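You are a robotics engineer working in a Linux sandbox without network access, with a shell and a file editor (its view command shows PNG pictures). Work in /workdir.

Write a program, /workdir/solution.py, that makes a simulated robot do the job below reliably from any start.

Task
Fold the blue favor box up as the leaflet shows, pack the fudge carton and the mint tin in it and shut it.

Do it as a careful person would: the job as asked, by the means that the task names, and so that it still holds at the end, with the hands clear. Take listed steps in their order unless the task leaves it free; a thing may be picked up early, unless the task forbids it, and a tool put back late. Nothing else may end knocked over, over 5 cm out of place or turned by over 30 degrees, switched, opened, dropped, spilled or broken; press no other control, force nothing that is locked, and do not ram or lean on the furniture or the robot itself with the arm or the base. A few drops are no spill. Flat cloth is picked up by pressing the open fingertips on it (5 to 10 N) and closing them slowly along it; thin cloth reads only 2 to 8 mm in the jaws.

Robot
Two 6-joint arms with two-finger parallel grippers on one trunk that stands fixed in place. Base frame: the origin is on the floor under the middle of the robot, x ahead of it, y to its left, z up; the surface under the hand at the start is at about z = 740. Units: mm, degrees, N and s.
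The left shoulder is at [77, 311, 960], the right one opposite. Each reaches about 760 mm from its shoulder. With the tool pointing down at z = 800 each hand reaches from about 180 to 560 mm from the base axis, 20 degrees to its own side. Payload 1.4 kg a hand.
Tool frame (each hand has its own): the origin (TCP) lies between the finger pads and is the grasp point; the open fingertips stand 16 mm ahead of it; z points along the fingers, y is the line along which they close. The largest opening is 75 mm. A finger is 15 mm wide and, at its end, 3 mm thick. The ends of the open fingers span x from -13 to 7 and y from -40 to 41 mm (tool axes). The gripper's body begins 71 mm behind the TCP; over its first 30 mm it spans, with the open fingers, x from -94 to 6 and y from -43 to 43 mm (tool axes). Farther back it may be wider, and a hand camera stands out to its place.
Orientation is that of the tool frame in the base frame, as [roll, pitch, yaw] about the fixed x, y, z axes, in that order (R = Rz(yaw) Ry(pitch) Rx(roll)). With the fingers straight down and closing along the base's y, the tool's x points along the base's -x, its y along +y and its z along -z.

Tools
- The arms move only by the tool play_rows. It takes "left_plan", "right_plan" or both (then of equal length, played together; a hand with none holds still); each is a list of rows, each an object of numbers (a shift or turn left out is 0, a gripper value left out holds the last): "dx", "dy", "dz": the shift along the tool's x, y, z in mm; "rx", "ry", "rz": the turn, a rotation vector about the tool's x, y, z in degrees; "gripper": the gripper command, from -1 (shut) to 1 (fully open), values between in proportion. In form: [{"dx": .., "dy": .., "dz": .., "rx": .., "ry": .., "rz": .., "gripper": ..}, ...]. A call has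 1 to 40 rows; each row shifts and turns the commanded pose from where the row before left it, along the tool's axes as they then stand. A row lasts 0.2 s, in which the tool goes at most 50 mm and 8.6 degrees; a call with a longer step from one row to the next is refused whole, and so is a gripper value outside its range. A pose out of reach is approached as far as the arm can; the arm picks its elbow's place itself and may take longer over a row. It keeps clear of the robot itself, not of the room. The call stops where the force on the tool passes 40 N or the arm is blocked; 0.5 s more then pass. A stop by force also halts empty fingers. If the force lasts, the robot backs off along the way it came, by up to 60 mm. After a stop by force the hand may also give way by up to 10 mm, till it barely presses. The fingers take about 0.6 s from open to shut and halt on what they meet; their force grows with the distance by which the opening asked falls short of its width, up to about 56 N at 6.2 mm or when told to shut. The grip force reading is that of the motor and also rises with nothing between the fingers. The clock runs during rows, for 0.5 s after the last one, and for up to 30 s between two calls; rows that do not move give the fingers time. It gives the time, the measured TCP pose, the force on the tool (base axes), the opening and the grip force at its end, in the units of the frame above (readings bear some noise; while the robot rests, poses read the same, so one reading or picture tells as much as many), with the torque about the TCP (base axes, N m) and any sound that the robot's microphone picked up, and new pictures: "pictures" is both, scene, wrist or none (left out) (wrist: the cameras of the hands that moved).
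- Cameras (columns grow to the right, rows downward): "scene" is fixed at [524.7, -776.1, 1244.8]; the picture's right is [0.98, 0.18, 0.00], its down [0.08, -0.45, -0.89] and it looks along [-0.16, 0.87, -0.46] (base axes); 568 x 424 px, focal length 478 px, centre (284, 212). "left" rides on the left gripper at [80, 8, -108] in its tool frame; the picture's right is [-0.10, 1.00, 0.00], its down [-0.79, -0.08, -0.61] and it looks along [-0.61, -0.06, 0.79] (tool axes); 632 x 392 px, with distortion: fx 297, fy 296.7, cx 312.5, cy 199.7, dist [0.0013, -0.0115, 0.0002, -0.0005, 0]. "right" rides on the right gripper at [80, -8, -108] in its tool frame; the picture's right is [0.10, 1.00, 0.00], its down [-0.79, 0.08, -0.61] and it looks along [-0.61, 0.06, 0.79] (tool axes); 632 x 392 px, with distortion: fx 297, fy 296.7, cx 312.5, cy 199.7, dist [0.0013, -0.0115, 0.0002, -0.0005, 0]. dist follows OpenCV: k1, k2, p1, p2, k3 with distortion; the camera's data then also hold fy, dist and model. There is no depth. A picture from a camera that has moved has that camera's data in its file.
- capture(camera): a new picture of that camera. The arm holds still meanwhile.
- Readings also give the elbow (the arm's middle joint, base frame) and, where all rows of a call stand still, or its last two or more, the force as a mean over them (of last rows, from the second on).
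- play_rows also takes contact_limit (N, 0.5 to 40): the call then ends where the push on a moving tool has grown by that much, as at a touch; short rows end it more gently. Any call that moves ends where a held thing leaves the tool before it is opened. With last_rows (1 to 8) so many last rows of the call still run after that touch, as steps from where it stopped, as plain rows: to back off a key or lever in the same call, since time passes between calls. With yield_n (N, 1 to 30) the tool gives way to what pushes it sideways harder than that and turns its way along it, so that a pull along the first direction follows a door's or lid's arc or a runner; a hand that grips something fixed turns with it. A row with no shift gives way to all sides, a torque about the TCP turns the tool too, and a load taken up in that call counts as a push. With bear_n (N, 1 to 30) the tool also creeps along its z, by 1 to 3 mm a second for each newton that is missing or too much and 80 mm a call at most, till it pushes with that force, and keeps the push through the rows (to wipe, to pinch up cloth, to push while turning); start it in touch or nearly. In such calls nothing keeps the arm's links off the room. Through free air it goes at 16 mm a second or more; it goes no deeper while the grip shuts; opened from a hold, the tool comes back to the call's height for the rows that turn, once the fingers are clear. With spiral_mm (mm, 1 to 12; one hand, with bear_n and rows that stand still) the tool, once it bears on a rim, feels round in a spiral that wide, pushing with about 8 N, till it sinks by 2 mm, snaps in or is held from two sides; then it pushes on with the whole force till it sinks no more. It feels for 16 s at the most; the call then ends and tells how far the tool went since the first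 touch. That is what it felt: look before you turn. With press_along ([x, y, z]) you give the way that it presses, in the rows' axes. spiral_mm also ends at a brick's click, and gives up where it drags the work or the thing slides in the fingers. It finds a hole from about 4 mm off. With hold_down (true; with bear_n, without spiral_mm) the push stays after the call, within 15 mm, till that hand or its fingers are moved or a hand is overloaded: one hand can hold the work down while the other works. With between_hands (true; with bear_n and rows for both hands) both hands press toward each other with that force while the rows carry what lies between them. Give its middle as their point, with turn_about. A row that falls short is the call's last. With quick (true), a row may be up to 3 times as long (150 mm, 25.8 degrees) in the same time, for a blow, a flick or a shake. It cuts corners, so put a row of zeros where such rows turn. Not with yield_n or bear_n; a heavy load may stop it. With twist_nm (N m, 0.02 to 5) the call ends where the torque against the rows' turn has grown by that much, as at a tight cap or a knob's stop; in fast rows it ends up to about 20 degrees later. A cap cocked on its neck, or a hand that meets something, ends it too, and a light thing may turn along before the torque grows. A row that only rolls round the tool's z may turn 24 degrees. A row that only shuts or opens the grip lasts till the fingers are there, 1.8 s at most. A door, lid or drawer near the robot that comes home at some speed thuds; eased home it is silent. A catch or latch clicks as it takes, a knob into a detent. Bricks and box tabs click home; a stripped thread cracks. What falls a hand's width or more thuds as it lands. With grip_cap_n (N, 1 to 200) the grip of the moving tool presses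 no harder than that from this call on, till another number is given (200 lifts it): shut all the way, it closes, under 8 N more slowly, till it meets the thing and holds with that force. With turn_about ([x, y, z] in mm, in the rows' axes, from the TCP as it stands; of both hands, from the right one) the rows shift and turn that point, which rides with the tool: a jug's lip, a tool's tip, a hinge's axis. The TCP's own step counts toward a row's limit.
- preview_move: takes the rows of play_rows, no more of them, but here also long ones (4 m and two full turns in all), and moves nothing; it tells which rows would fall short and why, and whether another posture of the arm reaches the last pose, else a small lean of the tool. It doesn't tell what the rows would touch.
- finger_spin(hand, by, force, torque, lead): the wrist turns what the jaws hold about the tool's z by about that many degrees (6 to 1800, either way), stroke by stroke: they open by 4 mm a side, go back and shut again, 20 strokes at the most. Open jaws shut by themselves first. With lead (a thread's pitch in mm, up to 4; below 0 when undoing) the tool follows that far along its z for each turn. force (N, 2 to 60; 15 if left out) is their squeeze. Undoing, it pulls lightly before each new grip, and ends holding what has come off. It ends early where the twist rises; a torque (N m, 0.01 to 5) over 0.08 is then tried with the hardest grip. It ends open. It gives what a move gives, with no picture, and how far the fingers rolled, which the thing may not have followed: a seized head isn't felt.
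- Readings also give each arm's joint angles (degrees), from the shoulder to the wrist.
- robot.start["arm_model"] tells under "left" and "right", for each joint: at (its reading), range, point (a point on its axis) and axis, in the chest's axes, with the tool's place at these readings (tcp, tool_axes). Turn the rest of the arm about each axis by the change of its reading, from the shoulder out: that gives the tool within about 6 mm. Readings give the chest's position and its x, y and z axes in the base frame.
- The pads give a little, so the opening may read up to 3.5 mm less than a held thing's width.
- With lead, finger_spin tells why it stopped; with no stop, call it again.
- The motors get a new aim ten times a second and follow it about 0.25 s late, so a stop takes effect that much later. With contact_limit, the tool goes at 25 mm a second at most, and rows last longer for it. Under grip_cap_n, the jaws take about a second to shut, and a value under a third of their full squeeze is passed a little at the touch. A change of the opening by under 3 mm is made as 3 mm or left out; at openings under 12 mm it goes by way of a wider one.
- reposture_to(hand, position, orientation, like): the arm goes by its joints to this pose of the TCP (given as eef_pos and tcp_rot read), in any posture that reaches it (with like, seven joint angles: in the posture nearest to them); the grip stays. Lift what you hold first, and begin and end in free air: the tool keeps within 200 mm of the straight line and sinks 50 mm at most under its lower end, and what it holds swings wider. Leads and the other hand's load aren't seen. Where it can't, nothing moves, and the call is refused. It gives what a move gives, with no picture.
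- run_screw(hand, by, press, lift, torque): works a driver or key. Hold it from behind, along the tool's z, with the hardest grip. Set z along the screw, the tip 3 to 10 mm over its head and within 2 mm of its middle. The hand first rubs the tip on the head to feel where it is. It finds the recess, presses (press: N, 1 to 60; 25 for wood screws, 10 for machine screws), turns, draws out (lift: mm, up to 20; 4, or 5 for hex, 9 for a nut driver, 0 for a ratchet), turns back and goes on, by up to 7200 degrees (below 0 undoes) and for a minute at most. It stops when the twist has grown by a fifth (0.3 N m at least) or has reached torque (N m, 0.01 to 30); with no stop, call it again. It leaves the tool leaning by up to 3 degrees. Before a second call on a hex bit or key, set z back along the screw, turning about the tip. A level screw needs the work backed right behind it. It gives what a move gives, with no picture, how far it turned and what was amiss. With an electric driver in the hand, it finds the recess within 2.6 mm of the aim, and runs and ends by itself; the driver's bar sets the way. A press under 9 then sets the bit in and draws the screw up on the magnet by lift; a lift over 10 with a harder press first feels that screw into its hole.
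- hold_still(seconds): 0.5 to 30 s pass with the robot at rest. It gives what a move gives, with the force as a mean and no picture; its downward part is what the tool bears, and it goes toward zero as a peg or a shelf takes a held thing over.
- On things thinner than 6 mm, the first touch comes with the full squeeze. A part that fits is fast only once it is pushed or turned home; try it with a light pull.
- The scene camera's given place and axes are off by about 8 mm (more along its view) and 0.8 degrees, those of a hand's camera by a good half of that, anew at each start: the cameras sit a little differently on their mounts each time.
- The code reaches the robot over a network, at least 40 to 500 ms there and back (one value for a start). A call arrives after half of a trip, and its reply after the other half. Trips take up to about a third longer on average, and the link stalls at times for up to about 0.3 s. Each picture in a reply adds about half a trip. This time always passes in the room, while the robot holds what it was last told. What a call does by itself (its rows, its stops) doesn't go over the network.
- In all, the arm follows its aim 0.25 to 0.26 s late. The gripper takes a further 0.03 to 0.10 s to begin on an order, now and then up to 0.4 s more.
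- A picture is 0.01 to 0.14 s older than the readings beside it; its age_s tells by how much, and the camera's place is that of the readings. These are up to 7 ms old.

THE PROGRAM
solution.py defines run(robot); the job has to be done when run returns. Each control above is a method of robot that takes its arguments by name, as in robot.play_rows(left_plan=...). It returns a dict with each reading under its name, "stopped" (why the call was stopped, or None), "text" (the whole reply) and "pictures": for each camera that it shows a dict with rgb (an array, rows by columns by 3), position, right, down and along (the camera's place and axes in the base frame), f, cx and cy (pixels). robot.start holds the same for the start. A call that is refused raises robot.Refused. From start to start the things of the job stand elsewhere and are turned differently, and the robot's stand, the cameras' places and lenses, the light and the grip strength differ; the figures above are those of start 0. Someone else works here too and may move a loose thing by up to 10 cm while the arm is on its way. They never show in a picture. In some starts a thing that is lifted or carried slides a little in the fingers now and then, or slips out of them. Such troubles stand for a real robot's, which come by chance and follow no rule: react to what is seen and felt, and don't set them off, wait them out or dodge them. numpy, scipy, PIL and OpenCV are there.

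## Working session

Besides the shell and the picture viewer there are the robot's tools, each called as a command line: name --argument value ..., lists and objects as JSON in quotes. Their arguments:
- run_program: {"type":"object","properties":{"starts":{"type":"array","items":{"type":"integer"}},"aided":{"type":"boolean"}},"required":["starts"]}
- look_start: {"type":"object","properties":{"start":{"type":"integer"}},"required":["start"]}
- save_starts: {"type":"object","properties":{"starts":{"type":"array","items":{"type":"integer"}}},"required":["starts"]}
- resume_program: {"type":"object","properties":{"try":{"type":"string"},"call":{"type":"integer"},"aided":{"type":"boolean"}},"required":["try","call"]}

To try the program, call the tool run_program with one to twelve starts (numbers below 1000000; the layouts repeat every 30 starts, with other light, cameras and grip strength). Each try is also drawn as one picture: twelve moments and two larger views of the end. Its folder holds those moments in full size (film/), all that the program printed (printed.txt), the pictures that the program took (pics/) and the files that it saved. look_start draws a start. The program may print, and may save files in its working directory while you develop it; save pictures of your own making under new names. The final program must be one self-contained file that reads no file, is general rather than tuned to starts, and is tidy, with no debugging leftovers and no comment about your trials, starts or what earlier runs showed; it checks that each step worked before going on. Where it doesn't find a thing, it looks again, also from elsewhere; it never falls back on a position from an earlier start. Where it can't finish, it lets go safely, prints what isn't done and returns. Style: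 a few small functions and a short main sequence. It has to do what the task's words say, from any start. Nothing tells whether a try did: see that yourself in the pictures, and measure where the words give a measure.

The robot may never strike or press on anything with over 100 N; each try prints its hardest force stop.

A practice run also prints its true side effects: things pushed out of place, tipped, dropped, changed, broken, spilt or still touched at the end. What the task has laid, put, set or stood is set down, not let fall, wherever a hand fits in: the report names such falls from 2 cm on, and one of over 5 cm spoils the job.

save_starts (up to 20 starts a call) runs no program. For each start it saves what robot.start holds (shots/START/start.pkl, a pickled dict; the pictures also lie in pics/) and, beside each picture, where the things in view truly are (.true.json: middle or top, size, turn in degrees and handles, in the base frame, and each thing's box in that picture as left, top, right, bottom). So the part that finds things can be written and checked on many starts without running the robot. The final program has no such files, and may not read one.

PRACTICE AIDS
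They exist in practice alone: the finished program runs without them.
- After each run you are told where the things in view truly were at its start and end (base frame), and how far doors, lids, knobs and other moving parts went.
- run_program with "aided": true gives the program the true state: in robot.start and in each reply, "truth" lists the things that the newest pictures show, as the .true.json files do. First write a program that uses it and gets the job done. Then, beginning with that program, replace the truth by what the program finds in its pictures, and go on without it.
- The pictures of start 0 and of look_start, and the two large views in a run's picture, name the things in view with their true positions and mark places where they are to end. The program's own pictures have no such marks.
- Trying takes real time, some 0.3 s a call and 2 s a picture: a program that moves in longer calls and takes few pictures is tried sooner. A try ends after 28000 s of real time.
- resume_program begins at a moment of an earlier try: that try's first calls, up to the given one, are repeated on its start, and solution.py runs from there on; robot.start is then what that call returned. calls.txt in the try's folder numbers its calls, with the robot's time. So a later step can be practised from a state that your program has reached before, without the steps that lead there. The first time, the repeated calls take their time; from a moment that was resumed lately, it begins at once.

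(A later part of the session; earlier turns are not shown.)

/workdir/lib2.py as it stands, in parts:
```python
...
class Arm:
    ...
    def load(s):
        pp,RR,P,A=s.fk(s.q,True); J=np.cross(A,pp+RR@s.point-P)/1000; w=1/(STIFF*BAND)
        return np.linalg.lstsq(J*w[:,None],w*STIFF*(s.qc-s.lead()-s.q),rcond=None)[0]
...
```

```bash
cd /workdir && cat steps.py && echo ------- && cat body.py
```

```text
def rise(g,arms,h=110):
    g.go({a:[(a.goal[0],a.goal[1]),(np.r_[a.goal[0][:2],TABLE+h],a.goal[1])] for a in arms},v=15,still=0)
def park(g):
    for a in (g.L,g.R): a.use(TIP)
    g.go({a:[([340,a.sign*190,TABLE+150],rot(X,-a.sign*15)@DOWN)] for a in (g.L,g.R)},v=40,w=8,pics='both')
def hold(g,H,f,y,x=0,tilt=35):
    H.use(TIP); R=rot(X,-tilt)
    g.go({H:[f([x,y,100],R),f([x,y,25],R)]},v=40,w=8,grip={H:0},still=0)
    g.go({H:[f([x,y,4],R),f([x,y,4],R,-14*Z)]},v=8)
def polar(a,r): return np.array([0,-r*cos(a),r*sin(a)])
def normal(a): return np.array([0,sin(a),cos(a)])
def lean(t): return rot(Z,7)@rot(X,t)@rot(Y,3)
def meet(g,f,W,r,push,down=6):
    g.go({W:[f([0,-r-15,20],lean(9)),f([0,-r-15,0],lean(9),-2*Z)]},v=10); z0=f.local(W.pose()[0])[2]
    g.go({W:[f([0,-r+2,0],lean(9),[0,2,-2]),f([0,-r+2,0],lean(9),[0,push*.7,-down]),f([0,-r+2,0],lean(9),[0,push,-down])]},v=5); return z0
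def nip(g,f,W,r,N,top=34,curl=0,lift=3):
    W.use(f.S@[-2,-37.5,16])
    g.go({W:[f([0,-r-15,100],lean(9))]},v=40,w=8,grip={W:75},still=0)
    meet(g,f,W,r,8,7); g.say('in',f,[W],N)
    g.go({W:[f(polar(a,r-2-curl*a*a),lean(9-a*.35),polar(a,-8)+lift*normal(a)) for a in np.linspace(top/4,top,4)]},v=10,still=8); g.say('nip',f,[W],N)
    W.use(f.S@[-2,-22,16]); p=W.goal[0]
    g.go({W:[(p+f.M@polar(top,4),W.goal[1]),f([0,-r-30,25],lean(9),O,44)]},v=10,still=0); g.say('off',f,[W],N)
def sweep(g,f,W,r,top,M,N):
    z0=meet(g,f,W,r,6); g.say('in',f,[W],N)
    def at(a,more=0):
        d=np.interp(a,[25,70,110,150],[11,18,18,11])
        return f(polar(a,r)-d*Z if a<90 else polar(a,r-d)+(z0+3)*Z,lean(np.interp(a,[60,150],[4,28])),polar(a,-np.interp(a,[30,75],[6,0]))+normal(a)*M/(r if a<90 else r-d)-more*Z)
    for a in np.linspace(25,top-8,5): g.go({W:[at(a-20),at(a-10),at(a)][int(a<30):]},v=8,still=0); g.say(f'push {a:.0f}',f,[W],N)
    more=0
    for _ in range(6):
        g.go({W:[at(top,more)]},still=3); p=f.local(W.pose()[0])-(z0+3)*Z; a=heading([-p[1],p[2]])%360; g.say(f'more {more:.1f} {a:.0f}',f,[W],N)
        if a>top-1.5: break
        more+=min(4,.3*(top-a))
    g.wait(8); g.shot(); g.say('held',f,[W],N)
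    g.go({W:[f(polar(a,r-10),lean(20)) for a in np.linspace(top,55,5)]+[f([0,-r,90],lean(20))]},v=10); g.say('back',f,[W],N)
def crease(g,f,W,H,r,y,top,M,N,x=0):
    hold(g,H,f,y,x); nip(g,f,W,r,N,lift=M/r); sweep(g,f,W,r,top,M,N); rise(g,[H])
def raise_chain(g,f,W,N):
    r=106.5; nip(g,f,W,r,N,24,1/260,1.5); meet(g,f,W,r,6); g.say('in',f,[W],N)
    for a in (12,24,36,48,60,72,84,96): g.go({W:[f(polar(a,r-1.5)-np.interp(a,[0,60],[5,10])*Z,lean(6),polar(a,-np.interp(a,[12,40],[5,0]))+normal(a)*1.5)]},v=10,still=0); g.say(f'chain {a}',f,[W],N)
    g.go({W:[f(polar(60,r),lean(10)),f([0,-125,100],lean(20))]},v=12,still=0); g.say('off',f,[W],N)
def carry(g,c1,yaw1):
    for _ in range(4):
        c,B=g.box(); yaw=heading(B[:,0]); turn=wrap(yaw1-yaw); shift=np.r_[c1,TABLE]-c; best=None
        if abs(turn)<6 and np.linalg.norm(shift)<15: return
        for A in (g.L,g.R):
            A.use(TIP)
            for v in (-92,92):
                for flip in (0,180):
                    way=[]; ms=[]
                    for k in np.linspace(0,1,9):
                        p,R=c+shift*k+rot(Z,yaw+turn*k)@[0,v,30],rot(Z,yaw+turn*k+flip)@DOWN
                        m=A.margin(p+50*Z,R)
                        if m<6: break
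                        way.append((p,R)); ms.append(m)
                    if way and (best is None or (len(way),min(ms))>best[0]): best=(len(way),min(ms)),A,way
        m,A,way=best; log('carry',A.side,m)
        g.go({a:[([300,a.sign*330,TABLE+150],DOWN)] for a in (g.L,g.R) if a is not A},v=40,w=8,still=0)
        p,R=way[0]; g.go({A:[(p+50*Z,R)]},v=40,w=8,grip={A:50},still=0); g.go({A:[(p,R)]},v=10,fix=1); g.jaws(A,0); log('width',A.width)
        g.go({A:way},v=10,w=4,fix=1); g.jaws(A,50); rise(g,[A],80); park(g)
def ear(g,f,W,sx,sy,top,N):
    W.use(TIP); h=np.array([sx*87.5,sy*58,35]); r=46 if sx>0 else 40
    d=lambda e:np.array([-sx*sin(e),sy*cos(e),0])
    def at(e,dz=0,out=0): return f(h+r*d(e)+[sx*out,0,dz],rot(Z,wrap(heading(d(75)),180)+sx*sy*(max(e,25)-75)))
    g.go({W:[at(0,70,14)]},v=40,w=8,grip={W:64},still=0); g.go({W:[at(0,0,14)]},v=10,fix=1); g.go({W:[at(25)[:3]+(0,)]},v=4,still=3); g.say(f'gripped {W.width}',f,[W],N)
    for e0,e in ((25,100),(100,130),(130,top)):
        g.go({W:[at(x) for x in np.linspace(e0,e,2+(e-e0)//15)[1:]]},v=8); g.say(f'ear {e:.0f} {(W.qc-W.q)[5]:.1f}',f,[W],N)
    g.wait(8); g.shot(); g.say('held',f,[W],N)
    g.go({W:[at(x) for x in np.linspace(top,top*.6,5)]},v=8); g.jaws(W,30); g.go({W:[at(top*.6,70)]},v=15); g.say('free',f,[W],N)
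def roll(g,f,W,N):
    """f: origin on the front wall's hinge"""
    W.use(TIP); top=np.array([0,0,52.75])
    def at(p,t,w,F=O): return f(p-rot(X,t)@Y*w/2,rot(X,t),F,w)
    def tell(tag):
        p,R=W.pose(); q=f.local(p+R@f.S@Y*W.width/2); g.say(f'{tag} w{W.width:.0f} I{q[1:]}',f,[W],N)
    edge=lambda a:polar(a,106.5)-13*Z
    g.go({W:[at(np.array([0,-118,110]),25,56),at(edge(32)-15*Y,25,56)]},v=15,w=8,still=0); tell('low')
    for a in (45,65,85): g.go({W:[at(edge(x),25,56,normal(x)*x/60) for x in (a-10,a)]},v=8); tell(f'up {a}')
    for b in (20,40,60,80,90): g.go({W:[at(top+polar(90+x,41)-1.5*normal(90+x),25-x/4.5,56,4*normal(90+x)) for x in (b-10,b)]},v=6); tell(f'over {b}')
    g.shot()
    for c in (15,30,45):
        p=top+6.85*Y+polar(180+c,36)-1.5*normal(180+c)
        g.go({W:[at(p,max(0,5-c/6),p[1]+1.5+max(0,10-c/3),np.array([0,.8,-5*cos(c)]))]},v=4,still=2); tell(f'down {c}')
    g.go({W:[at(np.array([0,22,24]),0,23,np.array([0,.8,-1]))]},v=2,still=2); tell('near')
    g.go({W:[at(np.array([0,3.5,25]),0,0,np.array([0,.8,1]))]},v=3,still=4); tell('pinch')
    g.jaws(W,0,grip_cap_n=10); tell(f'cap {g.last[W.side+"_gripper_force"]}')
    for F in (10,16,22,26):
        if getattr(g,'clicks',0)<2 or F==22: g.go({W:[at(np.array([0,3.5,20]),0,0,np.array([0,0,-F]))]},v=3,still=3); tell(f'press {F}')
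    g.go({W:[at(np.array([0,3.5,18]),0,0)]}); g.jaws(W,40,grip_cap_n=200); tell('open'); rise(g,[W],120)
LEAN=28
def chain(th,la,fl,r,out=0): return 1.5*Z+polar(th,51)+polar(th+la,113.1)+polar(th+la+fl,r)-out*normal(th+la+fl)
def between(a,b,n): return [np.array(a)+(np.array(b)-np.array(a))*k for k in np.linspace(0,1,n+1)[1:]]
def raise_back(g,f,W,N,keys):
    W.use(TIP); at=lambda k,r=17: f(chain(*k,r),rot(X,90-sum(k))@rot(Y,-LEAN),normal(k[0])*min(1,k[0]/60))
    k=(0,0,72); g.go({W:[at(k,90)]},v=40,w=8,grip={W:60},still=0); g.go({W:[at(k)]},v=10,fix=1); g.jaws(W,0); g.say(f'gripped {W.width}',f,[W],N)
    for k1,t in keys:
        g.go({W:[at(x) for x in between(k,k1,5)]},v=12); k=k1
        if t: g.wait(t); g.shot()
        g.say(f'at {k}',f,[W],N)
    g.go({W:[at(k)[:3]+(0,),at(k,20)[:3]+(75,),at(k,55)]},v=2); g.wait(2); g.shot(); g.say('free',f,[W],N)
def lid_at(th,la,s,out=3): return 1.5*Z+polar(th,51)+polar(th+la,s)-out*normal(th+la)
def on_lid(f,k,s=80,out=3,F=O):
    a=sum(k); return f(lid_at(*k,s,out)-20*X,rot(X,np.interp(a,[36,110],[70,45]))@rot(Y,-15),F+normal(a)*(out<5)*np.interp(a,[50,105],[1,160/s]))
def set_lid(g,f,A,N):
    k=[g.T[n]['now'] for n in ('back wall','lid')]; A.use(TIP); p,R,_,_=on_lid(f,k,80,22)
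    g.go({A:[f([0,-230,200],rot(X,40)@rot(Y,-15)),(p-f.M@Y*100,R)]},v=40,w=8,grip={A:0},still=0); g.go({A:[(p,R)]},v=15,fix=1); g.say('under',f,[A],N)
    for k1 in ((60,k[1]+2),(88,k[1]+8),(90,25),(90,42)):
        g.go({A:[on_lid(f,x) for x in between(k,k1,3)]},v=8); k=k1; g.say(f'at {k}',f,[A],N)
    g.wait(6); g.shot(); g.say('held',f,[A],N)
    g.go({A:[on_lid(f,x,80,5) for x in between(k,(48,20),5)]+[on_lid(f,(48,20),80,40)]},v=10); g.say('off',f,[A],N)
LEVEL=rot(X,-68)
def shut(g,f,A,B,N):
    k=[g.T[n]['now'] for n in ('back wall','lid')]; A.use(TIP); B.use(TIP)
    g.go({B:[f([0,170,110],LEVEL),f([0,104,75],LEVEL)]},v=30,w=8,grip={B:0},still=0); g.go({B:[f([0,104,62],LEVEL)],A:[on_lid(f,k,80,20)]},v=10,fix=1); g.say('above',f,[B,A],N)
    g.go({B:[f([0,104,56],LEVEL,-6*Z),f([0,104,56],LEVEL,[0,-5,-14])]},v=5); g.say('hold',f,[B],N)
    for k1 in ((70,k[1]+4),(88,k[1]+10),(90,35),(90,55)):
        g.go({A:[on_lid(f,x) for x in between(k,k1,3)]},v=8); k=k1; g.say(f'at {k}',f,[A],N)
    g.go({A:[on_lid(f,k)]},fix=1); g.say('fixed',f,[A],N)
    g.go({B:[f([0,104,56],LEVEL,-5*Z),f([0,106,64],LEVEL),f([0,165,70],LEVEL)]},v=8); g.say('left',f,[B,A],N)
    g.go({B:[f([0,165,115],LEVEL)],A:[on_lid(f,(90,62))]},v=6); g.say('low',f,[A],N); g.mark('low')
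def tuck(g,f,A,B,N):
    B.use(TIP)
    def at(p,t,w,F=O): return f(p-rot(X,-t)@Y*w/2,rot(X,-t)@rot(Y,-5),F,w)
    def flap(la,fl,F=0,up=0):
        p=chain(90,la,fl,27,1.5); e=90-la; gap=(p-lid_at(90,la,0,1.5))@normal(90+la)
        return at(p+up*Z,np.degrees(np.arcsin(gap/48))-e,46,F*normal(90+la+fl)-Z)
    def lid(la,t,w,F=0): return at(lid_at(90,la,70,1.5)+rot(X,-t)@Y*(w+2),t,w,-F*Z)
    back=lambda y,F=0,z=44: f([0,y,z],rot(X,38)@rot(Y,-12),[0,F,-.3*F])
    def tell(tag):
        p,R=B.pose(); d=R@f.S@Y*B.width/2; g.say(f'{tag} w{B.width:.0f} {f.local(p+d)[1:]} {f.local(p-d)[1:]}',f,[B,A],N)
    g.go({A:[on_lid(f,(90,60),52)]},v=5,fix=2); tell('slid')
    g.go({B:[f([0,165,150],rot(X,-30)),flap(61,60,0,22)]},v=15,fix=1); tell('near')
    g.go({B:[flap(61,66,1)]},v=4); tell('on')
    g.go({A:[on_lid(f,(90,61),40,18),back(-22,0,85),back(-22)]},v=12,still=0); tell('round'); g.go({A:[back(-3)]},v=5,fix=1); tell('stop')
    for la,fl,F in ((61,80,2.3),(61,95,3.8),(62,107,4.5),(68,107,4.5),(73,105,4.3)):
        g.go({B:[flap(la,fl,F)],A:[back(-3,F+1)]},v=4); tell(f'flap {la} {fl}')
    g.go({B:[lid(74,17,58,1),lid(75,14,75,2)],A:[back(-3,3),back(-3,2)]},v=3); tell('let')
    for la,F in ((82,3),(90,4),(90,10)): g.go({B:[lid(la,14,75,F)]},v=5); tell(f'press {la}')
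    g.wait(8); g.shot(); tell('held')
    g.go({A:[back(-30),back(-60,0,120)]},v=15); g.go({B:[lid(90,14,75),f([0,150,130],rot(X,-30))]},v=8); tell('off')
    g.wait(20); g.shot(); tell('later')
def shift(g,A,p0,yaw0,p1,yaw1,w=75,back=None):
    A.use(TIP); R0,R1=rot(Z,yaw0)@DOWN,rot(Z,yaw1)@DOWN
    g.go({A:[(p0+70*Z,R0)]},v=40,w=8,grip={A:w},still=0); g.go({A:[(p0,R0)]},v=10,fix=1); g.jaws(A,0); log('width',A.width)
    g.go({A:[(p0+80*Z,R0),(p1+80*Z,R1)]},v=25,still=0); g.go({A:[(p1,R1)]},v=10,fix=1); g.jaws(A,back or w); rise(g,[A])
-------
def main(g):
    N=['back wall','lid','lid flap']
    f,W,H=g.frame(-61.5,0,1,0); tuck(g,f,W,H,N); g.say('end',None,[],N)
```

```bash
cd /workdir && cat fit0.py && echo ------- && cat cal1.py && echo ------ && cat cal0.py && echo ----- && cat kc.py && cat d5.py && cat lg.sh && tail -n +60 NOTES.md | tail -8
```

```text
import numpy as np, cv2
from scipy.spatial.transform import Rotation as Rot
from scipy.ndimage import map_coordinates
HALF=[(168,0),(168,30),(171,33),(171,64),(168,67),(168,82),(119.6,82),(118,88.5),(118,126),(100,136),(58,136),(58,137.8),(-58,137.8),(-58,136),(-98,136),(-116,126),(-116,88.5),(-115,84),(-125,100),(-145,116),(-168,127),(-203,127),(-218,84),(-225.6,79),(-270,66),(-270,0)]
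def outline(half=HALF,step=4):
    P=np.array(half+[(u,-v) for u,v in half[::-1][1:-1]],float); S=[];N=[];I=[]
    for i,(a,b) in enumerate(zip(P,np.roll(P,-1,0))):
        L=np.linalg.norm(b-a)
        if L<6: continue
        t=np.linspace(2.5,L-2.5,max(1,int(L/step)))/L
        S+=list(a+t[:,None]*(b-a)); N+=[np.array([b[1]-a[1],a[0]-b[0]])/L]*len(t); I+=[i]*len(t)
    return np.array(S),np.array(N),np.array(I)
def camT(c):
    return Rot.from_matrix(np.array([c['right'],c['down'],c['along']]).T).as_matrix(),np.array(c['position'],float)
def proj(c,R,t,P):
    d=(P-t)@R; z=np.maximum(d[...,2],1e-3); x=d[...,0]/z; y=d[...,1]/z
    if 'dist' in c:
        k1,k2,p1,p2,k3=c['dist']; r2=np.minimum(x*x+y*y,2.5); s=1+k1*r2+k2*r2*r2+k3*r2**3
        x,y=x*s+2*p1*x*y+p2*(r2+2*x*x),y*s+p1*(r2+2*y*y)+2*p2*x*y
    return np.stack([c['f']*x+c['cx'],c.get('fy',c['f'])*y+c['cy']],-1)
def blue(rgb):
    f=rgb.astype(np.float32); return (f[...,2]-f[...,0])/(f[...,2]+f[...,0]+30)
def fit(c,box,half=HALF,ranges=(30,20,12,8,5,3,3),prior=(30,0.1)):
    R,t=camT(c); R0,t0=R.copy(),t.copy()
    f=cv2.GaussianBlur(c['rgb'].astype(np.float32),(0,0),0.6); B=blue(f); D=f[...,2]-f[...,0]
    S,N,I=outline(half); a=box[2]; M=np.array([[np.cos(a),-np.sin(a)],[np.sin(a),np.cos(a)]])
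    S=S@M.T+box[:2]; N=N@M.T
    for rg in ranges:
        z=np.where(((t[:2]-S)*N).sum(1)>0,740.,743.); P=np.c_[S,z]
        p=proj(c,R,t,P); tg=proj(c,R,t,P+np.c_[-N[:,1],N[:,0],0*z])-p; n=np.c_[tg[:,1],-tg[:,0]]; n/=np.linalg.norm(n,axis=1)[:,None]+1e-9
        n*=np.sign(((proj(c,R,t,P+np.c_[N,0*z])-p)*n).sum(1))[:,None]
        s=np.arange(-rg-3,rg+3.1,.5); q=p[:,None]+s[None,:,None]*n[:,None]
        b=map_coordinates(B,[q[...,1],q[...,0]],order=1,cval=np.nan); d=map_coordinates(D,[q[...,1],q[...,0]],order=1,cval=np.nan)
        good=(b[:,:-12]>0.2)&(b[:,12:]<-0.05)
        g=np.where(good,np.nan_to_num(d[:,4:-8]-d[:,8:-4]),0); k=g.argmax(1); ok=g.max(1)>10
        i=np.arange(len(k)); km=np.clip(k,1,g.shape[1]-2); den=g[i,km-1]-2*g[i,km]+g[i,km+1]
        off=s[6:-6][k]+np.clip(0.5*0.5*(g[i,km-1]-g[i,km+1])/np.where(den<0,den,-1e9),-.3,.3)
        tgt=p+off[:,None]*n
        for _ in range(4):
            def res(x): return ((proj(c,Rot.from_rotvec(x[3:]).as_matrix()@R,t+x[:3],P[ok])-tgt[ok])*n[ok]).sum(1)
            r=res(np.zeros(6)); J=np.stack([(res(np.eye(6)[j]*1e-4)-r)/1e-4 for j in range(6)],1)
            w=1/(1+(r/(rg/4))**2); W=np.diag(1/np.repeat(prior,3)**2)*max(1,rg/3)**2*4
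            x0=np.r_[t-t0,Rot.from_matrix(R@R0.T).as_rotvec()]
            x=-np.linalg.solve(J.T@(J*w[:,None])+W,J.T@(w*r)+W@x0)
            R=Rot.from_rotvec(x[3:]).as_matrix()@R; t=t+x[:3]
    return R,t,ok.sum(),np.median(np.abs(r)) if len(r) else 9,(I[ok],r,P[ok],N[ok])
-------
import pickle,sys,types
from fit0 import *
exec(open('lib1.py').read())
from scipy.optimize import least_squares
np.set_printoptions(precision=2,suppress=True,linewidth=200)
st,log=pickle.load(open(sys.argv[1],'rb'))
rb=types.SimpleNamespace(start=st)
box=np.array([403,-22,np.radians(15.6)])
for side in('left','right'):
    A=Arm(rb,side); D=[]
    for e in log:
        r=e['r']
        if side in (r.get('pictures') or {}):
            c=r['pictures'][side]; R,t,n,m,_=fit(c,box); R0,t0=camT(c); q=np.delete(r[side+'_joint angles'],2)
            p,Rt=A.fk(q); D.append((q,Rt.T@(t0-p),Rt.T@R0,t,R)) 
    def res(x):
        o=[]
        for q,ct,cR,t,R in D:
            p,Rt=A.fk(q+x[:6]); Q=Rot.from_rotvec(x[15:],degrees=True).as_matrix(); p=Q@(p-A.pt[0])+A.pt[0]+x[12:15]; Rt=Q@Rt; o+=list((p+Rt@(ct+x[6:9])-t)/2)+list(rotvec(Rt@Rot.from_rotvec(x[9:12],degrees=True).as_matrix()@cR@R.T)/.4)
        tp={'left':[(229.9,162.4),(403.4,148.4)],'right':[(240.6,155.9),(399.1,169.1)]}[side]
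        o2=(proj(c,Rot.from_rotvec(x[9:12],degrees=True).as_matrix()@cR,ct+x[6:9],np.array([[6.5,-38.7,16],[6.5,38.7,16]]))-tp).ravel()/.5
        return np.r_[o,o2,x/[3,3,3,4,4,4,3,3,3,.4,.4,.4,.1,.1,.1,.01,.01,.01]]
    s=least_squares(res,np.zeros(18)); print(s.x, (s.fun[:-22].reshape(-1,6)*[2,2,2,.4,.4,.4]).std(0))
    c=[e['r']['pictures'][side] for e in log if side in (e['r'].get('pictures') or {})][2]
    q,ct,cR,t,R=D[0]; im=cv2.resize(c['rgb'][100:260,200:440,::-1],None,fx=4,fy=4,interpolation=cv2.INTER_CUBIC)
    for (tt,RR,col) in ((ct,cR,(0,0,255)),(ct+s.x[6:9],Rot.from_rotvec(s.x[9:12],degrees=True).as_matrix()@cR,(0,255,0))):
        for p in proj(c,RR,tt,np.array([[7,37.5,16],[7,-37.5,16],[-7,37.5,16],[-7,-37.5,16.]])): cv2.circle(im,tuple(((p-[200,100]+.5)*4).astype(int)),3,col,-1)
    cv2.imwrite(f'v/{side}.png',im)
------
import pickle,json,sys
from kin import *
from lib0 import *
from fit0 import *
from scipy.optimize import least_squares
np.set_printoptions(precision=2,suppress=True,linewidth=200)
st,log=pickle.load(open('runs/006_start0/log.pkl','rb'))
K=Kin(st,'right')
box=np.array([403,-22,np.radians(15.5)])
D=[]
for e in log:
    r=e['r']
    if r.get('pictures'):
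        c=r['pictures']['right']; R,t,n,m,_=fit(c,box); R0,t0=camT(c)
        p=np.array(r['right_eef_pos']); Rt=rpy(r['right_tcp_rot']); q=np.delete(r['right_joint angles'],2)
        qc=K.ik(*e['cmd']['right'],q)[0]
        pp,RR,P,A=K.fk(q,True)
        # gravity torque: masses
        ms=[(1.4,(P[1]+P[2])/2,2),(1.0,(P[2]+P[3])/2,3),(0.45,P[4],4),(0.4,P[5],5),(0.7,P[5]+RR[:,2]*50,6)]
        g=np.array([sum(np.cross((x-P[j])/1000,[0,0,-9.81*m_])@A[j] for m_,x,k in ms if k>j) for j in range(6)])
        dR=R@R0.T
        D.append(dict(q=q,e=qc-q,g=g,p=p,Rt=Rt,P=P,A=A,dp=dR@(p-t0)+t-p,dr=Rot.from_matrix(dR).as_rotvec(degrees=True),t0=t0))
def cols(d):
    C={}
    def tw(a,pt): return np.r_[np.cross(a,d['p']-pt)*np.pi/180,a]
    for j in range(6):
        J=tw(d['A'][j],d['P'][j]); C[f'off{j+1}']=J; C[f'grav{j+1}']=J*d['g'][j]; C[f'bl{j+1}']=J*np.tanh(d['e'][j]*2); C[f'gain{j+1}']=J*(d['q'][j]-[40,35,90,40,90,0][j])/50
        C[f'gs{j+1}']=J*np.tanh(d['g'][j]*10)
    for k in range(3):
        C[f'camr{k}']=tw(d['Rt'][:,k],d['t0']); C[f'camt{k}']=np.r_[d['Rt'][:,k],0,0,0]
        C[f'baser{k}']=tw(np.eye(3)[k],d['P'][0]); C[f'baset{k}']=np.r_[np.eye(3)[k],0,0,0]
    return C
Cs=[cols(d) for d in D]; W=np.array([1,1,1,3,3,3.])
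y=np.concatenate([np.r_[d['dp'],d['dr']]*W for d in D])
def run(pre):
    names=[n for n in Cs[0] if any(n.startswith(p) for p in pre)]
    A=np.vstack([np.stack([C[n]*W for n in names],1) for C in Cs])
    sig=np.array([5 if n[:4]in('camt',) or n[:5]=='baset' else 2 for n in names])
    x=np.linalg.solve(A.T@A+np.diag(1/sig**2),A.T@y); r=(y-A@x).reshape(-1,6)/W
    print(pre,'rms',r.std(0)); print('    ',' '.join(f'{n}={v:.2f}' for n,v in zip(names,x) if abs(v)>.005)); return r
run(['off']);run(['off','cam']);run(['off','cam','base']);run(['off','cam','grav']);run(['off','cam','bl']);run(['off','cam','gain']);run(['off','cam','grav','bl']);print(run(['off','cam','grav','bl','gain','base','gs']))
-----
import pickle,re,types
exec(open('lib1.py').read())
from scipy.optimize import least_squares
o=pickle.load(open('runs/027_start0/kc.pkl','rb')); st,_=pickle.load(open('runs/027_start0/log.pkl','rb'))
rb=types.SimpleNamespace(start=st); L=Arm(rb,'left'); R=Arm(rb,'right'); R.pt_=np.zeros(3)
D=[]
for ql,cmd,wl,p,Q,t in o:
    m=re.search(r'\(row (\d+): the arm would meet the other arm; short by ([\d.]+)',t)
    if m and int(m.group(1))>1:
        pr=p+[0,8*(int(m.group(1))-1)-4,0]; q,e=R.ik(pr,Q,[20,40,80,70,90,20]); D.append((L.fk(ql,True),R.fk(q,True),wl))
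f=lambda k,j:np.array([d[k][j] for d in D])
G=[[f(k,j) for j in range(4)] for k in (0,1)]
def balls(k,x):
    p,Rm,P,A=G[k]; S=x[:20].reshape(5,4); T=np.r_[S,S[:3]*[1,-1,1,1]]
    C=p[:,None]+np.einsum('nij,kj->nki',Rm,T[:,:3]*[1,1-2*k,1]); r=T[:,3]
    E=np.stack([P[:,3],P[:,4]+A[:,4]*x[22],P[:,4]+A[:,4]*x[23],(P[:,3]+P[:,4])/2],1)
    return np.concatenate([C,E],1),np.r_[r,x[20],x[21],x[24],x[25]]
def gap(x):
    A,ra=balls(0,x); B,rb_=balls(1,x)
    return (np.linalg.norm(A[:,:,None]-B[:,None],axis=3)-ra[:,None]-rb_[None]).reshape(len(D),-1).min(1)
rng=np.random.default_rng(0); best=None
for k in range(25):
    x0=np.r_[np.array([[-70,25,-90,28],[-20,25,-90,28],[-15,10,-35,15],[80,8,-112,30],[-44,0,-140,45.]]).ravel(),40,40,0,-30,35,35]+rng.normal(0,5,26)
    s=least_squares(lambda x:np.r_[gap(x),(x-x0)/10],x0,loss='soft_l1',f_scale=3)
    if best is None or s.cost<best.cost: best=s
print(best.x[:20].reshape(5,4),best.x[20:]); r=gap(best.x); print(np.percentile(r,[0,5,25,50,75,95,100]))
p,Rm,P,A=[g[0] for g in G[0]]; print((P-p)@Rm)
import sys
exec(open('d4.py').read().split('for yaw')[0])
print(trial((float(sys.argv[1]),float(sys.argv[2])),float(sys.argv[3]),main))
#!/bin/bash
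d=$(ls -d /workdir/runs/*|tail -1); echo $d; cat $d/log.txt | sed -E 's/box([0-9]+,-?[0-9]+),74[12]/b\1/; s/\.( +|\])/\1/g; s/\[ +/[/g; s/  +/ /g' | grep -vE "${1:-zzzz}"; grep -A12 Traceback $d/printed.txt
```

```bash
cd /workdir && ls shots/0 shots/0/pics && cat shots/0/pics/*scene.true.json | head -c 5000; echo; cat shots/0/pics/*scene.json; ls runs | tail -70 | tr '\n' ' '; du -sh runs
```

```text
shots/0:
pics
start.pkl

shots/0/pics:
000_left.json
000_left.png
000_left.true.json
000_right.json
000_right.png
000_right.true.json
000_scene.json
000_scene.png
000_scene.true.json
{"time_s": 0.0, "things": [{"name": "blue favor box", "centre": [403.0, -22.0, 741.0], "size": [173.0, 123.0, 3.0], "yaw": 106.0, "tilt": 0, "foot_top_z": [740.0, 743.0], "box": [258, 244, 333, 300]}, {"name": "fudge carton", "centre": [449.0, 230.0, 749.0], "size": [90.0, 36.0, 18.0], "yaw": -125.0, "tilt": 0, "foot_top_z": [740.0, 758.0], "box": [311, 198, 347, 221]}, {"name": "blue favor box inside", "top": [401.0, -22.0, 743.0], "size": [146.0, 86.0], "yaw": 106.0}, {"name": "mint tin", "centre": [407.0, -253.0, 749.0], "size": [50.0, 50.0, 18.0], "yaw": -165.0, "tilt": 0, "foot_top_z": [740.0, 758.0], "box": [253, 336, 287, 369]}, {"name": "blue favor box left lid wing", "centre": [264.0, -165.0, 741.0], "handles": [[257.0, -184.0, 741.0]], "moves": "turns", "axis": [-0.96, -0.27, 0.0], "pivot": [262.0, -146.0, 741.0], "now": 0.0, "shut_open": [90.0, 0.0], "box": [171, 300, 229, 320]}, {"name": "blue favor box left back ear", "centre": [349.0, -153.0, 741.0], "handles": [[325.0, -149.0, 741.0]], "moves": "turns", "axis": [-0.27, 0.96, 0.0], "pivot": [377.0, -146.0, 741.0], "now": 0.0, "shut_open": [90.0, 0.0], "box": [230, 300, 266, 320]}, {"name": "blue favor box lid", "centre": [240.0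, -67.0, 741.0], "moves": "turns", "axis": [-0.27, 0.96, 0.0], "pivot": [294.0, -52.0, 741.0], "now": -0.0, "shut_open": [90.0, 0.0], "box": [166, 250, 233, 305]}, {"name": "blue favor box back wall", "centre": [319.0, -45.0, 741.0], "moves": "turns", "axis": [-0.27, 0.96, 0.0], "pivot": [344.0, -38.0, 741.0], "now": -0.0, "shut_open": [90.0, 0.0], "box": [232, 247, 263, 302]}, {"name": "blue favor box left side", "centre": [433.0, -130.0, 741.0], "moves": "turns", "axis": [-0.96, -0.27, 0.0], "pivot": [426.0, -105.0, 741.0], "now": -0.0, "shut_open": [90.0, 0.0], "box": [264, 295, 337, 319]}, {"name": "blue favor box lid flap", "centre": [165.0, -88.0, 741.0], "handles": [[152.0, -92.0, 741.0]], "moves": "turns", "axis": [-0.27, 0.96, 0.0], "pivot": [186.0, -82.0, 741.0], "now": -0.0, "shut_open": [90.0, 0.0], "box": [143, 254, 177, 303]}, {"name": "blue favor box right lid wing", "centre": [210.0, 29.0, 741.0], "handles": [[194.0, 41.0, 741.0]], "moves": "turns", "axis": [0.96, 0.27, 0.0], "pivot": [218.0, 12.0, 741.0], "now": 0.0, "shut_open": [90.0, 0.0], "box": [180, 241, 230, 253]}, {"name": "blue favor box left front ear", "centre": [517.0, -106.0, 741.0], "handles": [[536.0, -90.0, 741.0]], "moves": "turns", "axis": [0.27, -0.96, 0.0], "pivot": [489.0, -115.0, 741.0], "now": -0.0, "shut_open": [90.0, 0.0], "box": [332, 293, 370, 313]}, {"name": "blue favor box right back ear", "centre": [289.0, 63.0, 741.0], "handles": [[269.0, 53.0, 741.0]], "moves": "turns", "axis": [-0.27, 0.96, 0.0], "pivot": [317.0, 71.0, 741.0], "now": 0.0, "shut_open": [90.0, 0.0], "box": [231, 235, 260, 249]}, {"name": "blue favor box front wall", "centre": [487.0, 1.0, 741.0], "moves": "turns", "axis": [0.27, -0.96, 0.0], "pivot": [462.0, -5.0, 741.0], "now": -0.0, "shut_open": [90.0, 0.0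], "box": [318, 242, 362, 296]}, {"name": "blue favor box right side", "centre": [373.0, 86.0, 741.0], "moves": "turns", "axis": [0.96, 0.27, 0.0], "pivot": [380.0, 61.0, 741.0], "now": -0.0, "shut_open": [90.0, 0.0], "box": [259, 232, 316, 247]}, {"name": "blue favor box wall top", "centre": [515.0, 9.0, 741.0], "moves": "turns", "axis": [0.27, -0.96, 0.0], "pivot": [511.0, 8.0, 741.0], "now": -0.0, "shut_open": [90.0, 0.0], "box": [343, 243, 365, 293]}]}
{"position": [524.7, -776.1, 1244.8], "right": [0.9837, 0.1798, 0.0], "down": [0.0829, -0.4537, -0.8873], "along": [-0.1595, 0.8728, -0.4612], "f": 478.3, "cx": 284.0, "cy": 212.0, "age_s": 0.026}003_start0 004_start0 005_start0 006_start0 007_start0 008_start0 009_start0 010_start0 011_start0 012_start0 013_start0 014_start0 015_start0 016_start0 017_start0 018_start0 019_start0 020_start0 021_start0 022_start0 023_start0 024_start0 025_start0 026_start0 027_start0 028_start0 029_start0 030_start0 031_start0 032_start0 033_start0 034_start0 035_start0 036_start0 037_start0 038_start0 039_start0 040_start0 041_start0 042_start0 043_start0 044_start0 045_start0 046_start0 047_start0 048_start0 049_start0 050_start0 051_start0 052_start0 053_start0 054_start0 055_start0 056_start0 057_start0 058_start0 059_start0 060_start0 061_start0 062_start0 063_start0 820M	runs
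```

```bash
cd /workdir && cat mont.py; python3 mont.py v/m.png 4 0.85 $(for i in 0 1 2 3 4 5 6 7 8 9 10 11; do echo shots/$i/pics/000_scene.png; done); python3 mont.py v/m2.png 3 1 shots/0/pics/000_left.png shots/0/pics/000_right.png shots/1/pics/000_left.png shots/1/pics/000_right.png shots/2/pics/000_left.png shots/2/pics/000_right.png
```

```text
import sys,cv2,numpy as np
# usage: mont.py out cols scale files...
out,cols,sc=sys.argv[1],int(sys.argv[2]),float(sys.argv[3])
ims=[]
for f in sys.argv[4:]:
    im=cv2.imread(f)
    if im is None: continue
    im=cv2.resize(im,None,fx=sc,fy=sc,interpolation=cv2.INTER_CUBIC if sc>1 else cv2.INTER_AREA)
    cv2.putText(im,f.split('/')[-1][:-4],(3,12),0,0.45,(0,255,255),1)
    ims.append(im)
H=max(i.shape[0] for i in ims);W=max(i.shape[1] for i in ims)
rows=(len(ims)+cols-1)//cols
M=np.zeros((rows*H,cols*W,3),np.uint8)
for k,im in enumerate(ims): M[k//cols*H:k//cols*H+im.shape[0],k%cols*W:k%cols*W+im.shape[1]]=im
cv2.imwrite(out,M)
```

View /workdir/v/m.png

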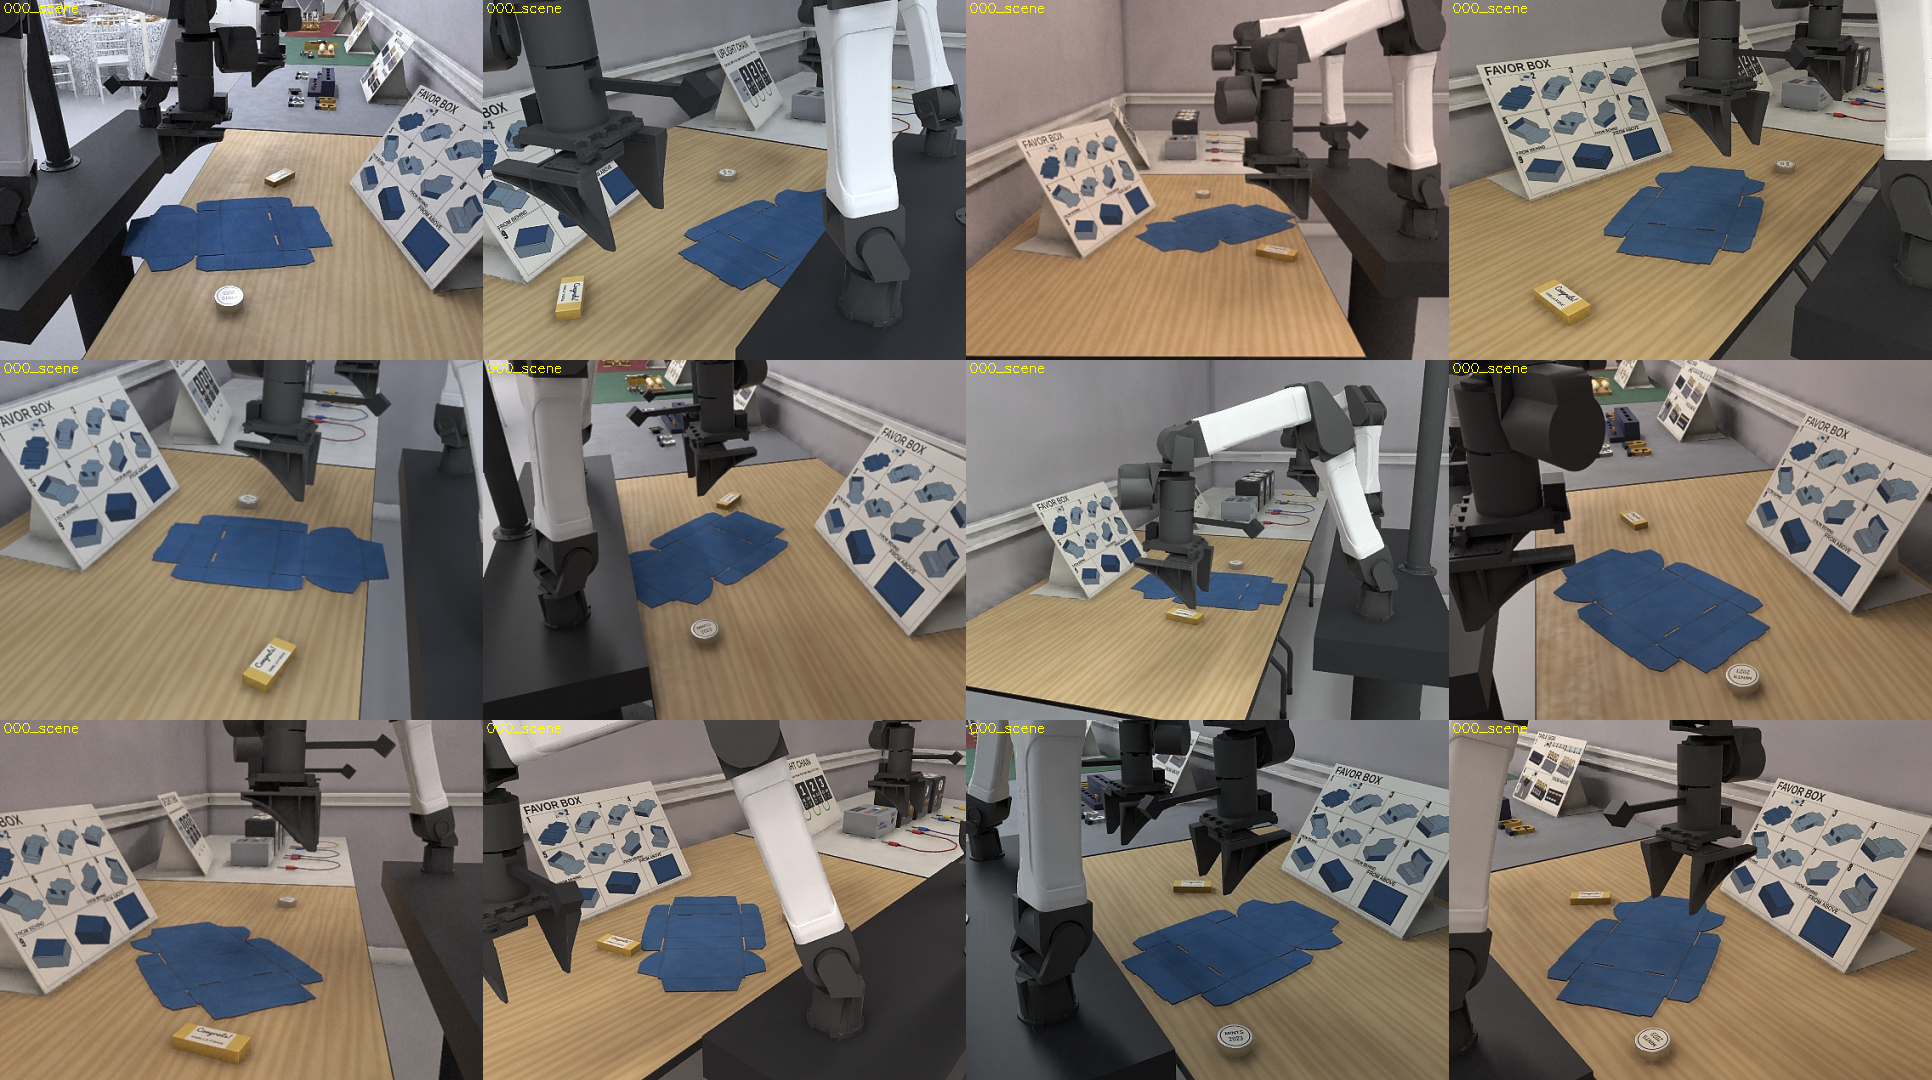

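View /workdir/v/m2.png

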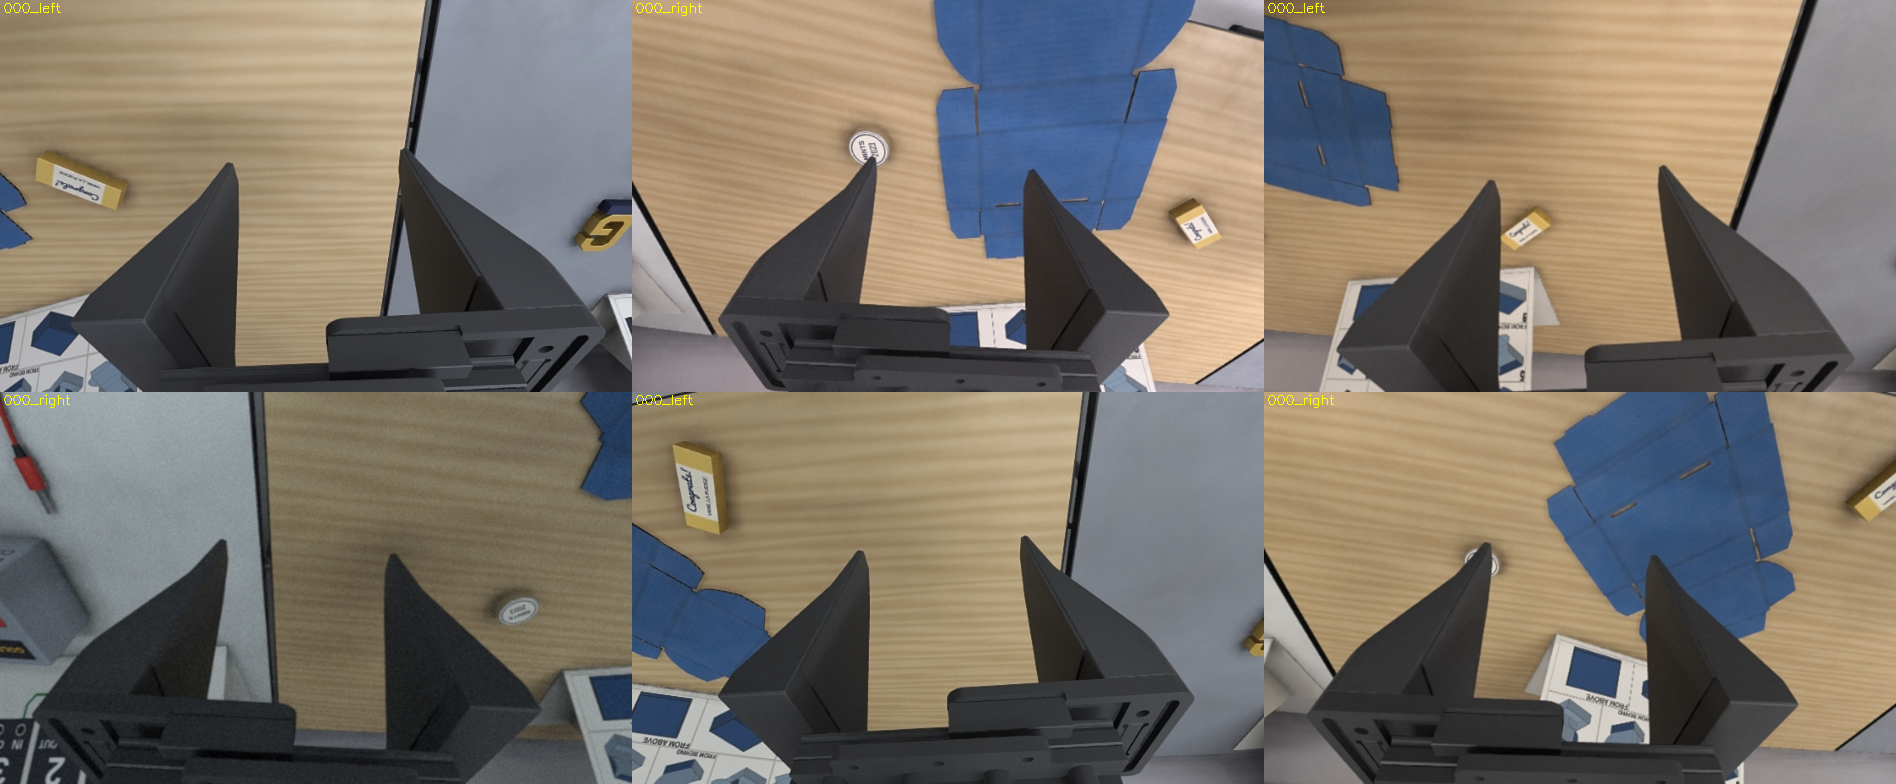

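```bash
cd /workdir && for r in 033 038 039 045 046 047 048 054 056 057 059 063; do echo $r $(ls runs/${r}_start0/pics | grep -v json | tr '\n' ' '); done; python3 - <<'E'
import pickle,glob,json
import numpy as np
for i in range(30):
    T={}
    for f in glob.glob(f'shots/{i}/pics/*.true.json'):
        for t in json.load(open(f))['things']: T[t['name']]=t
    b,c,t=T['blue favor box'],T.get('fudge carton'),T.get('mint tin')
    def r(o):
        if not o: return None
        p=np.array(o['centre'][:2]); s=np.sign(p[1]); d=p-[60,300*s]
        return f"{p} yaw {o['yaw']:.0f} r {np.linalg.norm(d):.0f} rel {(o['yaw']-np.degrees(np.arctan2(d[1],d[0]))+90)%180-90:.0f}"
    print(i,b['centre'][:2],(b['yaw']-90+180)%360-180,'|',r(c),'|',r(t), [k for k in T if 'box' not in k and k not in('fudge carton','mint tin')])
E
```

```text
033 000_left.png 000_right.png 000_scene.png 025_scene.png 029_left.png 029_right.png 029_scene.png 053_scene.png 057_left.png 057_right.png 057_scene.png 069_left.png 069_right.png 069_scene.png 081_left.png 081_right.png 081_scene.png 095_scene.png 110_scene.png 115_left.png 115_right.png 115_scene.png
038 084_left.png 084_right.png 084_scene.png 098_scene.png 113_scene.png 118_left.png 118_right.png 118_scene.png 146_scene.png 152_scene.png 155_scene.png 160_left.png 160_right.png 160_scene.png
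039 121_left.png 121_right.png 121_scene.png 154_scene.png 157_scene.png 162_left.png 162_right.png 162_scene.png
045 155_scene.png 170_left.png 170_right.png 170_scene.png 184_scene.png 199_scene.png 204_left.png 204_right.png 204_scene.png
046 172_left.png 172_right.png 172_scene.png 184_scene.png 197_scene.png 202_left.png 202_right.png 202_scene.png
047 206_left.png 206_right.png 206_scene.png 216_left.png 216_right.png 216_scene.png 226_left.png 226_right.png 226_scene.png
048 230_left.png 230_right.png 230_scene.png 248_scene.png 251_left.png 251_right.png 251_scene.png 269_scene.png 272_left.png 272_right.png 272_scene.png 282_left.png 282_right.png 282_scene.png 292_left.png 292_right.png 292_scene.png 310_scene.png 313_left.png 313_right.png 313_scene.png
054 309_left.png 309_right.png 309_scene.png 319_left.png 319_right.png 319_scene.png 337_scene.png 340_left.png 340_right.png 340_scene.png 350_scene.png 354_scene.png 358_scene.png
056 322_left.png 322_right.png 322_scene.png 341_scene.png 344_left.png 344_right.png 344_scene.png 355_scene.png 359_scene.png 363_scene.png 389_scene.png 392_scene.png
057 345_left.png 345_right.png 345_scene.png 356_scene.png 360_scene.png 369_scene.png 395_scene.png 398_scene.png
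059 402_scene.png 405_scene.png
063 410_scene.png 414_scene.png
0 [403.0, -22.0] 16.0 | [449. 230.] yaw -125 r 395 rel 65 | [ 407. -253.] yaw -165 r 350 rel 7 []
1 [307.0, 9.0] 73.0 | [498. 347.] yaw 131 r 441 rel -55 | [ 530. -217.] yaw -54 r 477 rel -64 ['red plug']
2 [390.0, -116.0] -142.0 | [298. 129.] yaw 153 r 293 rel 9 | [ 475. -373.] yaw -26 r 421 rel -16 []
3 [499.0, 109.0] 108.0 | [491. 451.] yaw 168 r 457 rel -31 | [ 437. -222.] yaw 112 r 385 rel -80 []
4 [451.0, -55.0] 6.0 | [336. 266.] yaw -107 r 278 rel 80 | [ 498. -258.] yaw 154 r 440 rel -31 []
5 [384.0, 19.0] 32.0 | [478. 235.] yaw -137 r 423 rel 52 | [ 273. -281.] yaw 9 r 214 rel 4 []
6 [452.0, -58.0] -180.0 | [496. 172.] yaw -12 r 454 rel 4 | [ 470. -261.] yaw 165 r 412 rel -20 []
7 [454.0, -202.0] -61.0 | [454. 192.] yaw -73 r 409 rel -58 | [ 511. -424.] yaw 154 r 468 rel -11 []
8 [465.0, 34.0] 124.0 | [426. 290.] yaw 166 r 366 rel -12 | [ 396. -403.] yaw -176 r 351 rel 21 []
9 [537.0, 53.0] -47.0 | [595. 251.] yaw -165 r 537 rel 20 | [ 402. -112.] yaw 85 r 390 rel 56 []
10 [405.0, -110.0] -170.0 | [485. 168.] yaw -30 r 445 rel -13 | [ 293. -345.] yaw -20 r 237 rel -9 []
11 [434.0, -120.0] -145.0 | [482. 146.] yaw -35 r 449 rel -15 | [ 303. -339.] yaw 91 r 246 rel -80 []
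12 [319.0, -27.0] -174.0 | [300. 165.] yaw -170 r 275 rel 39 | [ 465. -220.] yaw -120 r 413 rel 49 []
13 [360.0, 47.0] -178.0 | [484. 260.] yaw 25 r 426 rel 30 | [ 432. -319.] yaw 113 r 372 rel -64 []
14 [352.0, -76.0] -163.0 | [467. 298.] yaw 135 r 407 rel -45 | [ 435. -275.] yaw 44 r 376 rel 40 []
15 [364.0, 48.0] -177.0 | [456. 378.] yaw 118 r 404 rel -73 | [ 474. -160.] yaw 130 r 437 rel -69 ['three-shaped numeral']
16 [315.0, -37.0] -177.0 | [431. 257.] yaw -7 r 373 rel -0 | [ 370. -269.] yaw -18 r 312 rel -24 []
17 [360.0, 101.0] 94.0 | [532. 336.] yaw 10 r 473 rel 6 | [ 281. -230.] yaw 20 r 232 rel 2 []
18 [447.0, -149.0] -131.0 | [430. 136.] yaw -81 r 405 rel -57 | [ 350. -424.] yaw 179 r 315 rel 22 []
19 [423.0, 166.0] -178.0 | [405. 365.] yaw -106 r 351 rel 63 | [ 509. -180.] yaw -142 r 465 rel 23 []
20 [388.0, -5.0] 150.0 | [573. 102.] yaw 73 r 550 rel -86 | [ 283. -232.] yaw 17 r 233 rel 0 []
21 [372.0, -105.0] -74.0 | [462. 191.] yaw 29 r 417 rel 44 | [ 380. -440.] yaw -63 r 349 rel -39 []
22 [394.0, -85.0] 44.0 | [442. 228.] yaw 127 r 389 rel -42 | [ 460. -410.] yaw 97 r 415 rel -68 []
23 [421.0, -100.0] 175.0 | [422. 177.] yaw -165 r 382 rel 34 | [ 344. -394.] yaw -97 r 299 rel -79 []
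24 [419.0, -89.0] 163.0 | [453. 126.] yaw 150 r 430 rel -6 | [ 429. -415.] yaw 37 r 387 rel 54 []
25 [318.0, -47.0] -157.0 | [383. 246.] yaw -106 r 327 rel 83 | [ 549. -161.] yaw 174 r 508 rel -22 []
26 [516.0, -263.0] -52.0 | [521. 154.] yaw -57 r 484 rel -39 | [ 454. -521.] yaw 0 r 452 rel 29 []
27 [508.0, -181.0] -104.0 | [382. 238.] yaw 67 r 328 rel 78 | [ 406. -452.] yaw 121 r 378 rel -35 []
28 [442.0, 2.0] 37.0 | [284. 235.] yaw 10 r 233 rel 26 | [ 287. -307.] yaw 6 r 227 rel 8 []
29 [418.0, 151.0] 171.0 | [553. 345.] yaw 145 r 495 rel -40 | [524. -52.] yaw -172 r 526 rel -20 []
```

```bash
cd /workdir && python3 mont.py v/m.png 3 1 runs/033_start0/pics/057_{left,right,scene}.png runs/038_start0/pics/118_{left,right,scene}.png runs/046_start0/pics/202_{left,right,scene}.png runs/056_start0/pics/344_{left,right,scene}.png
```

```text
(no output)
```

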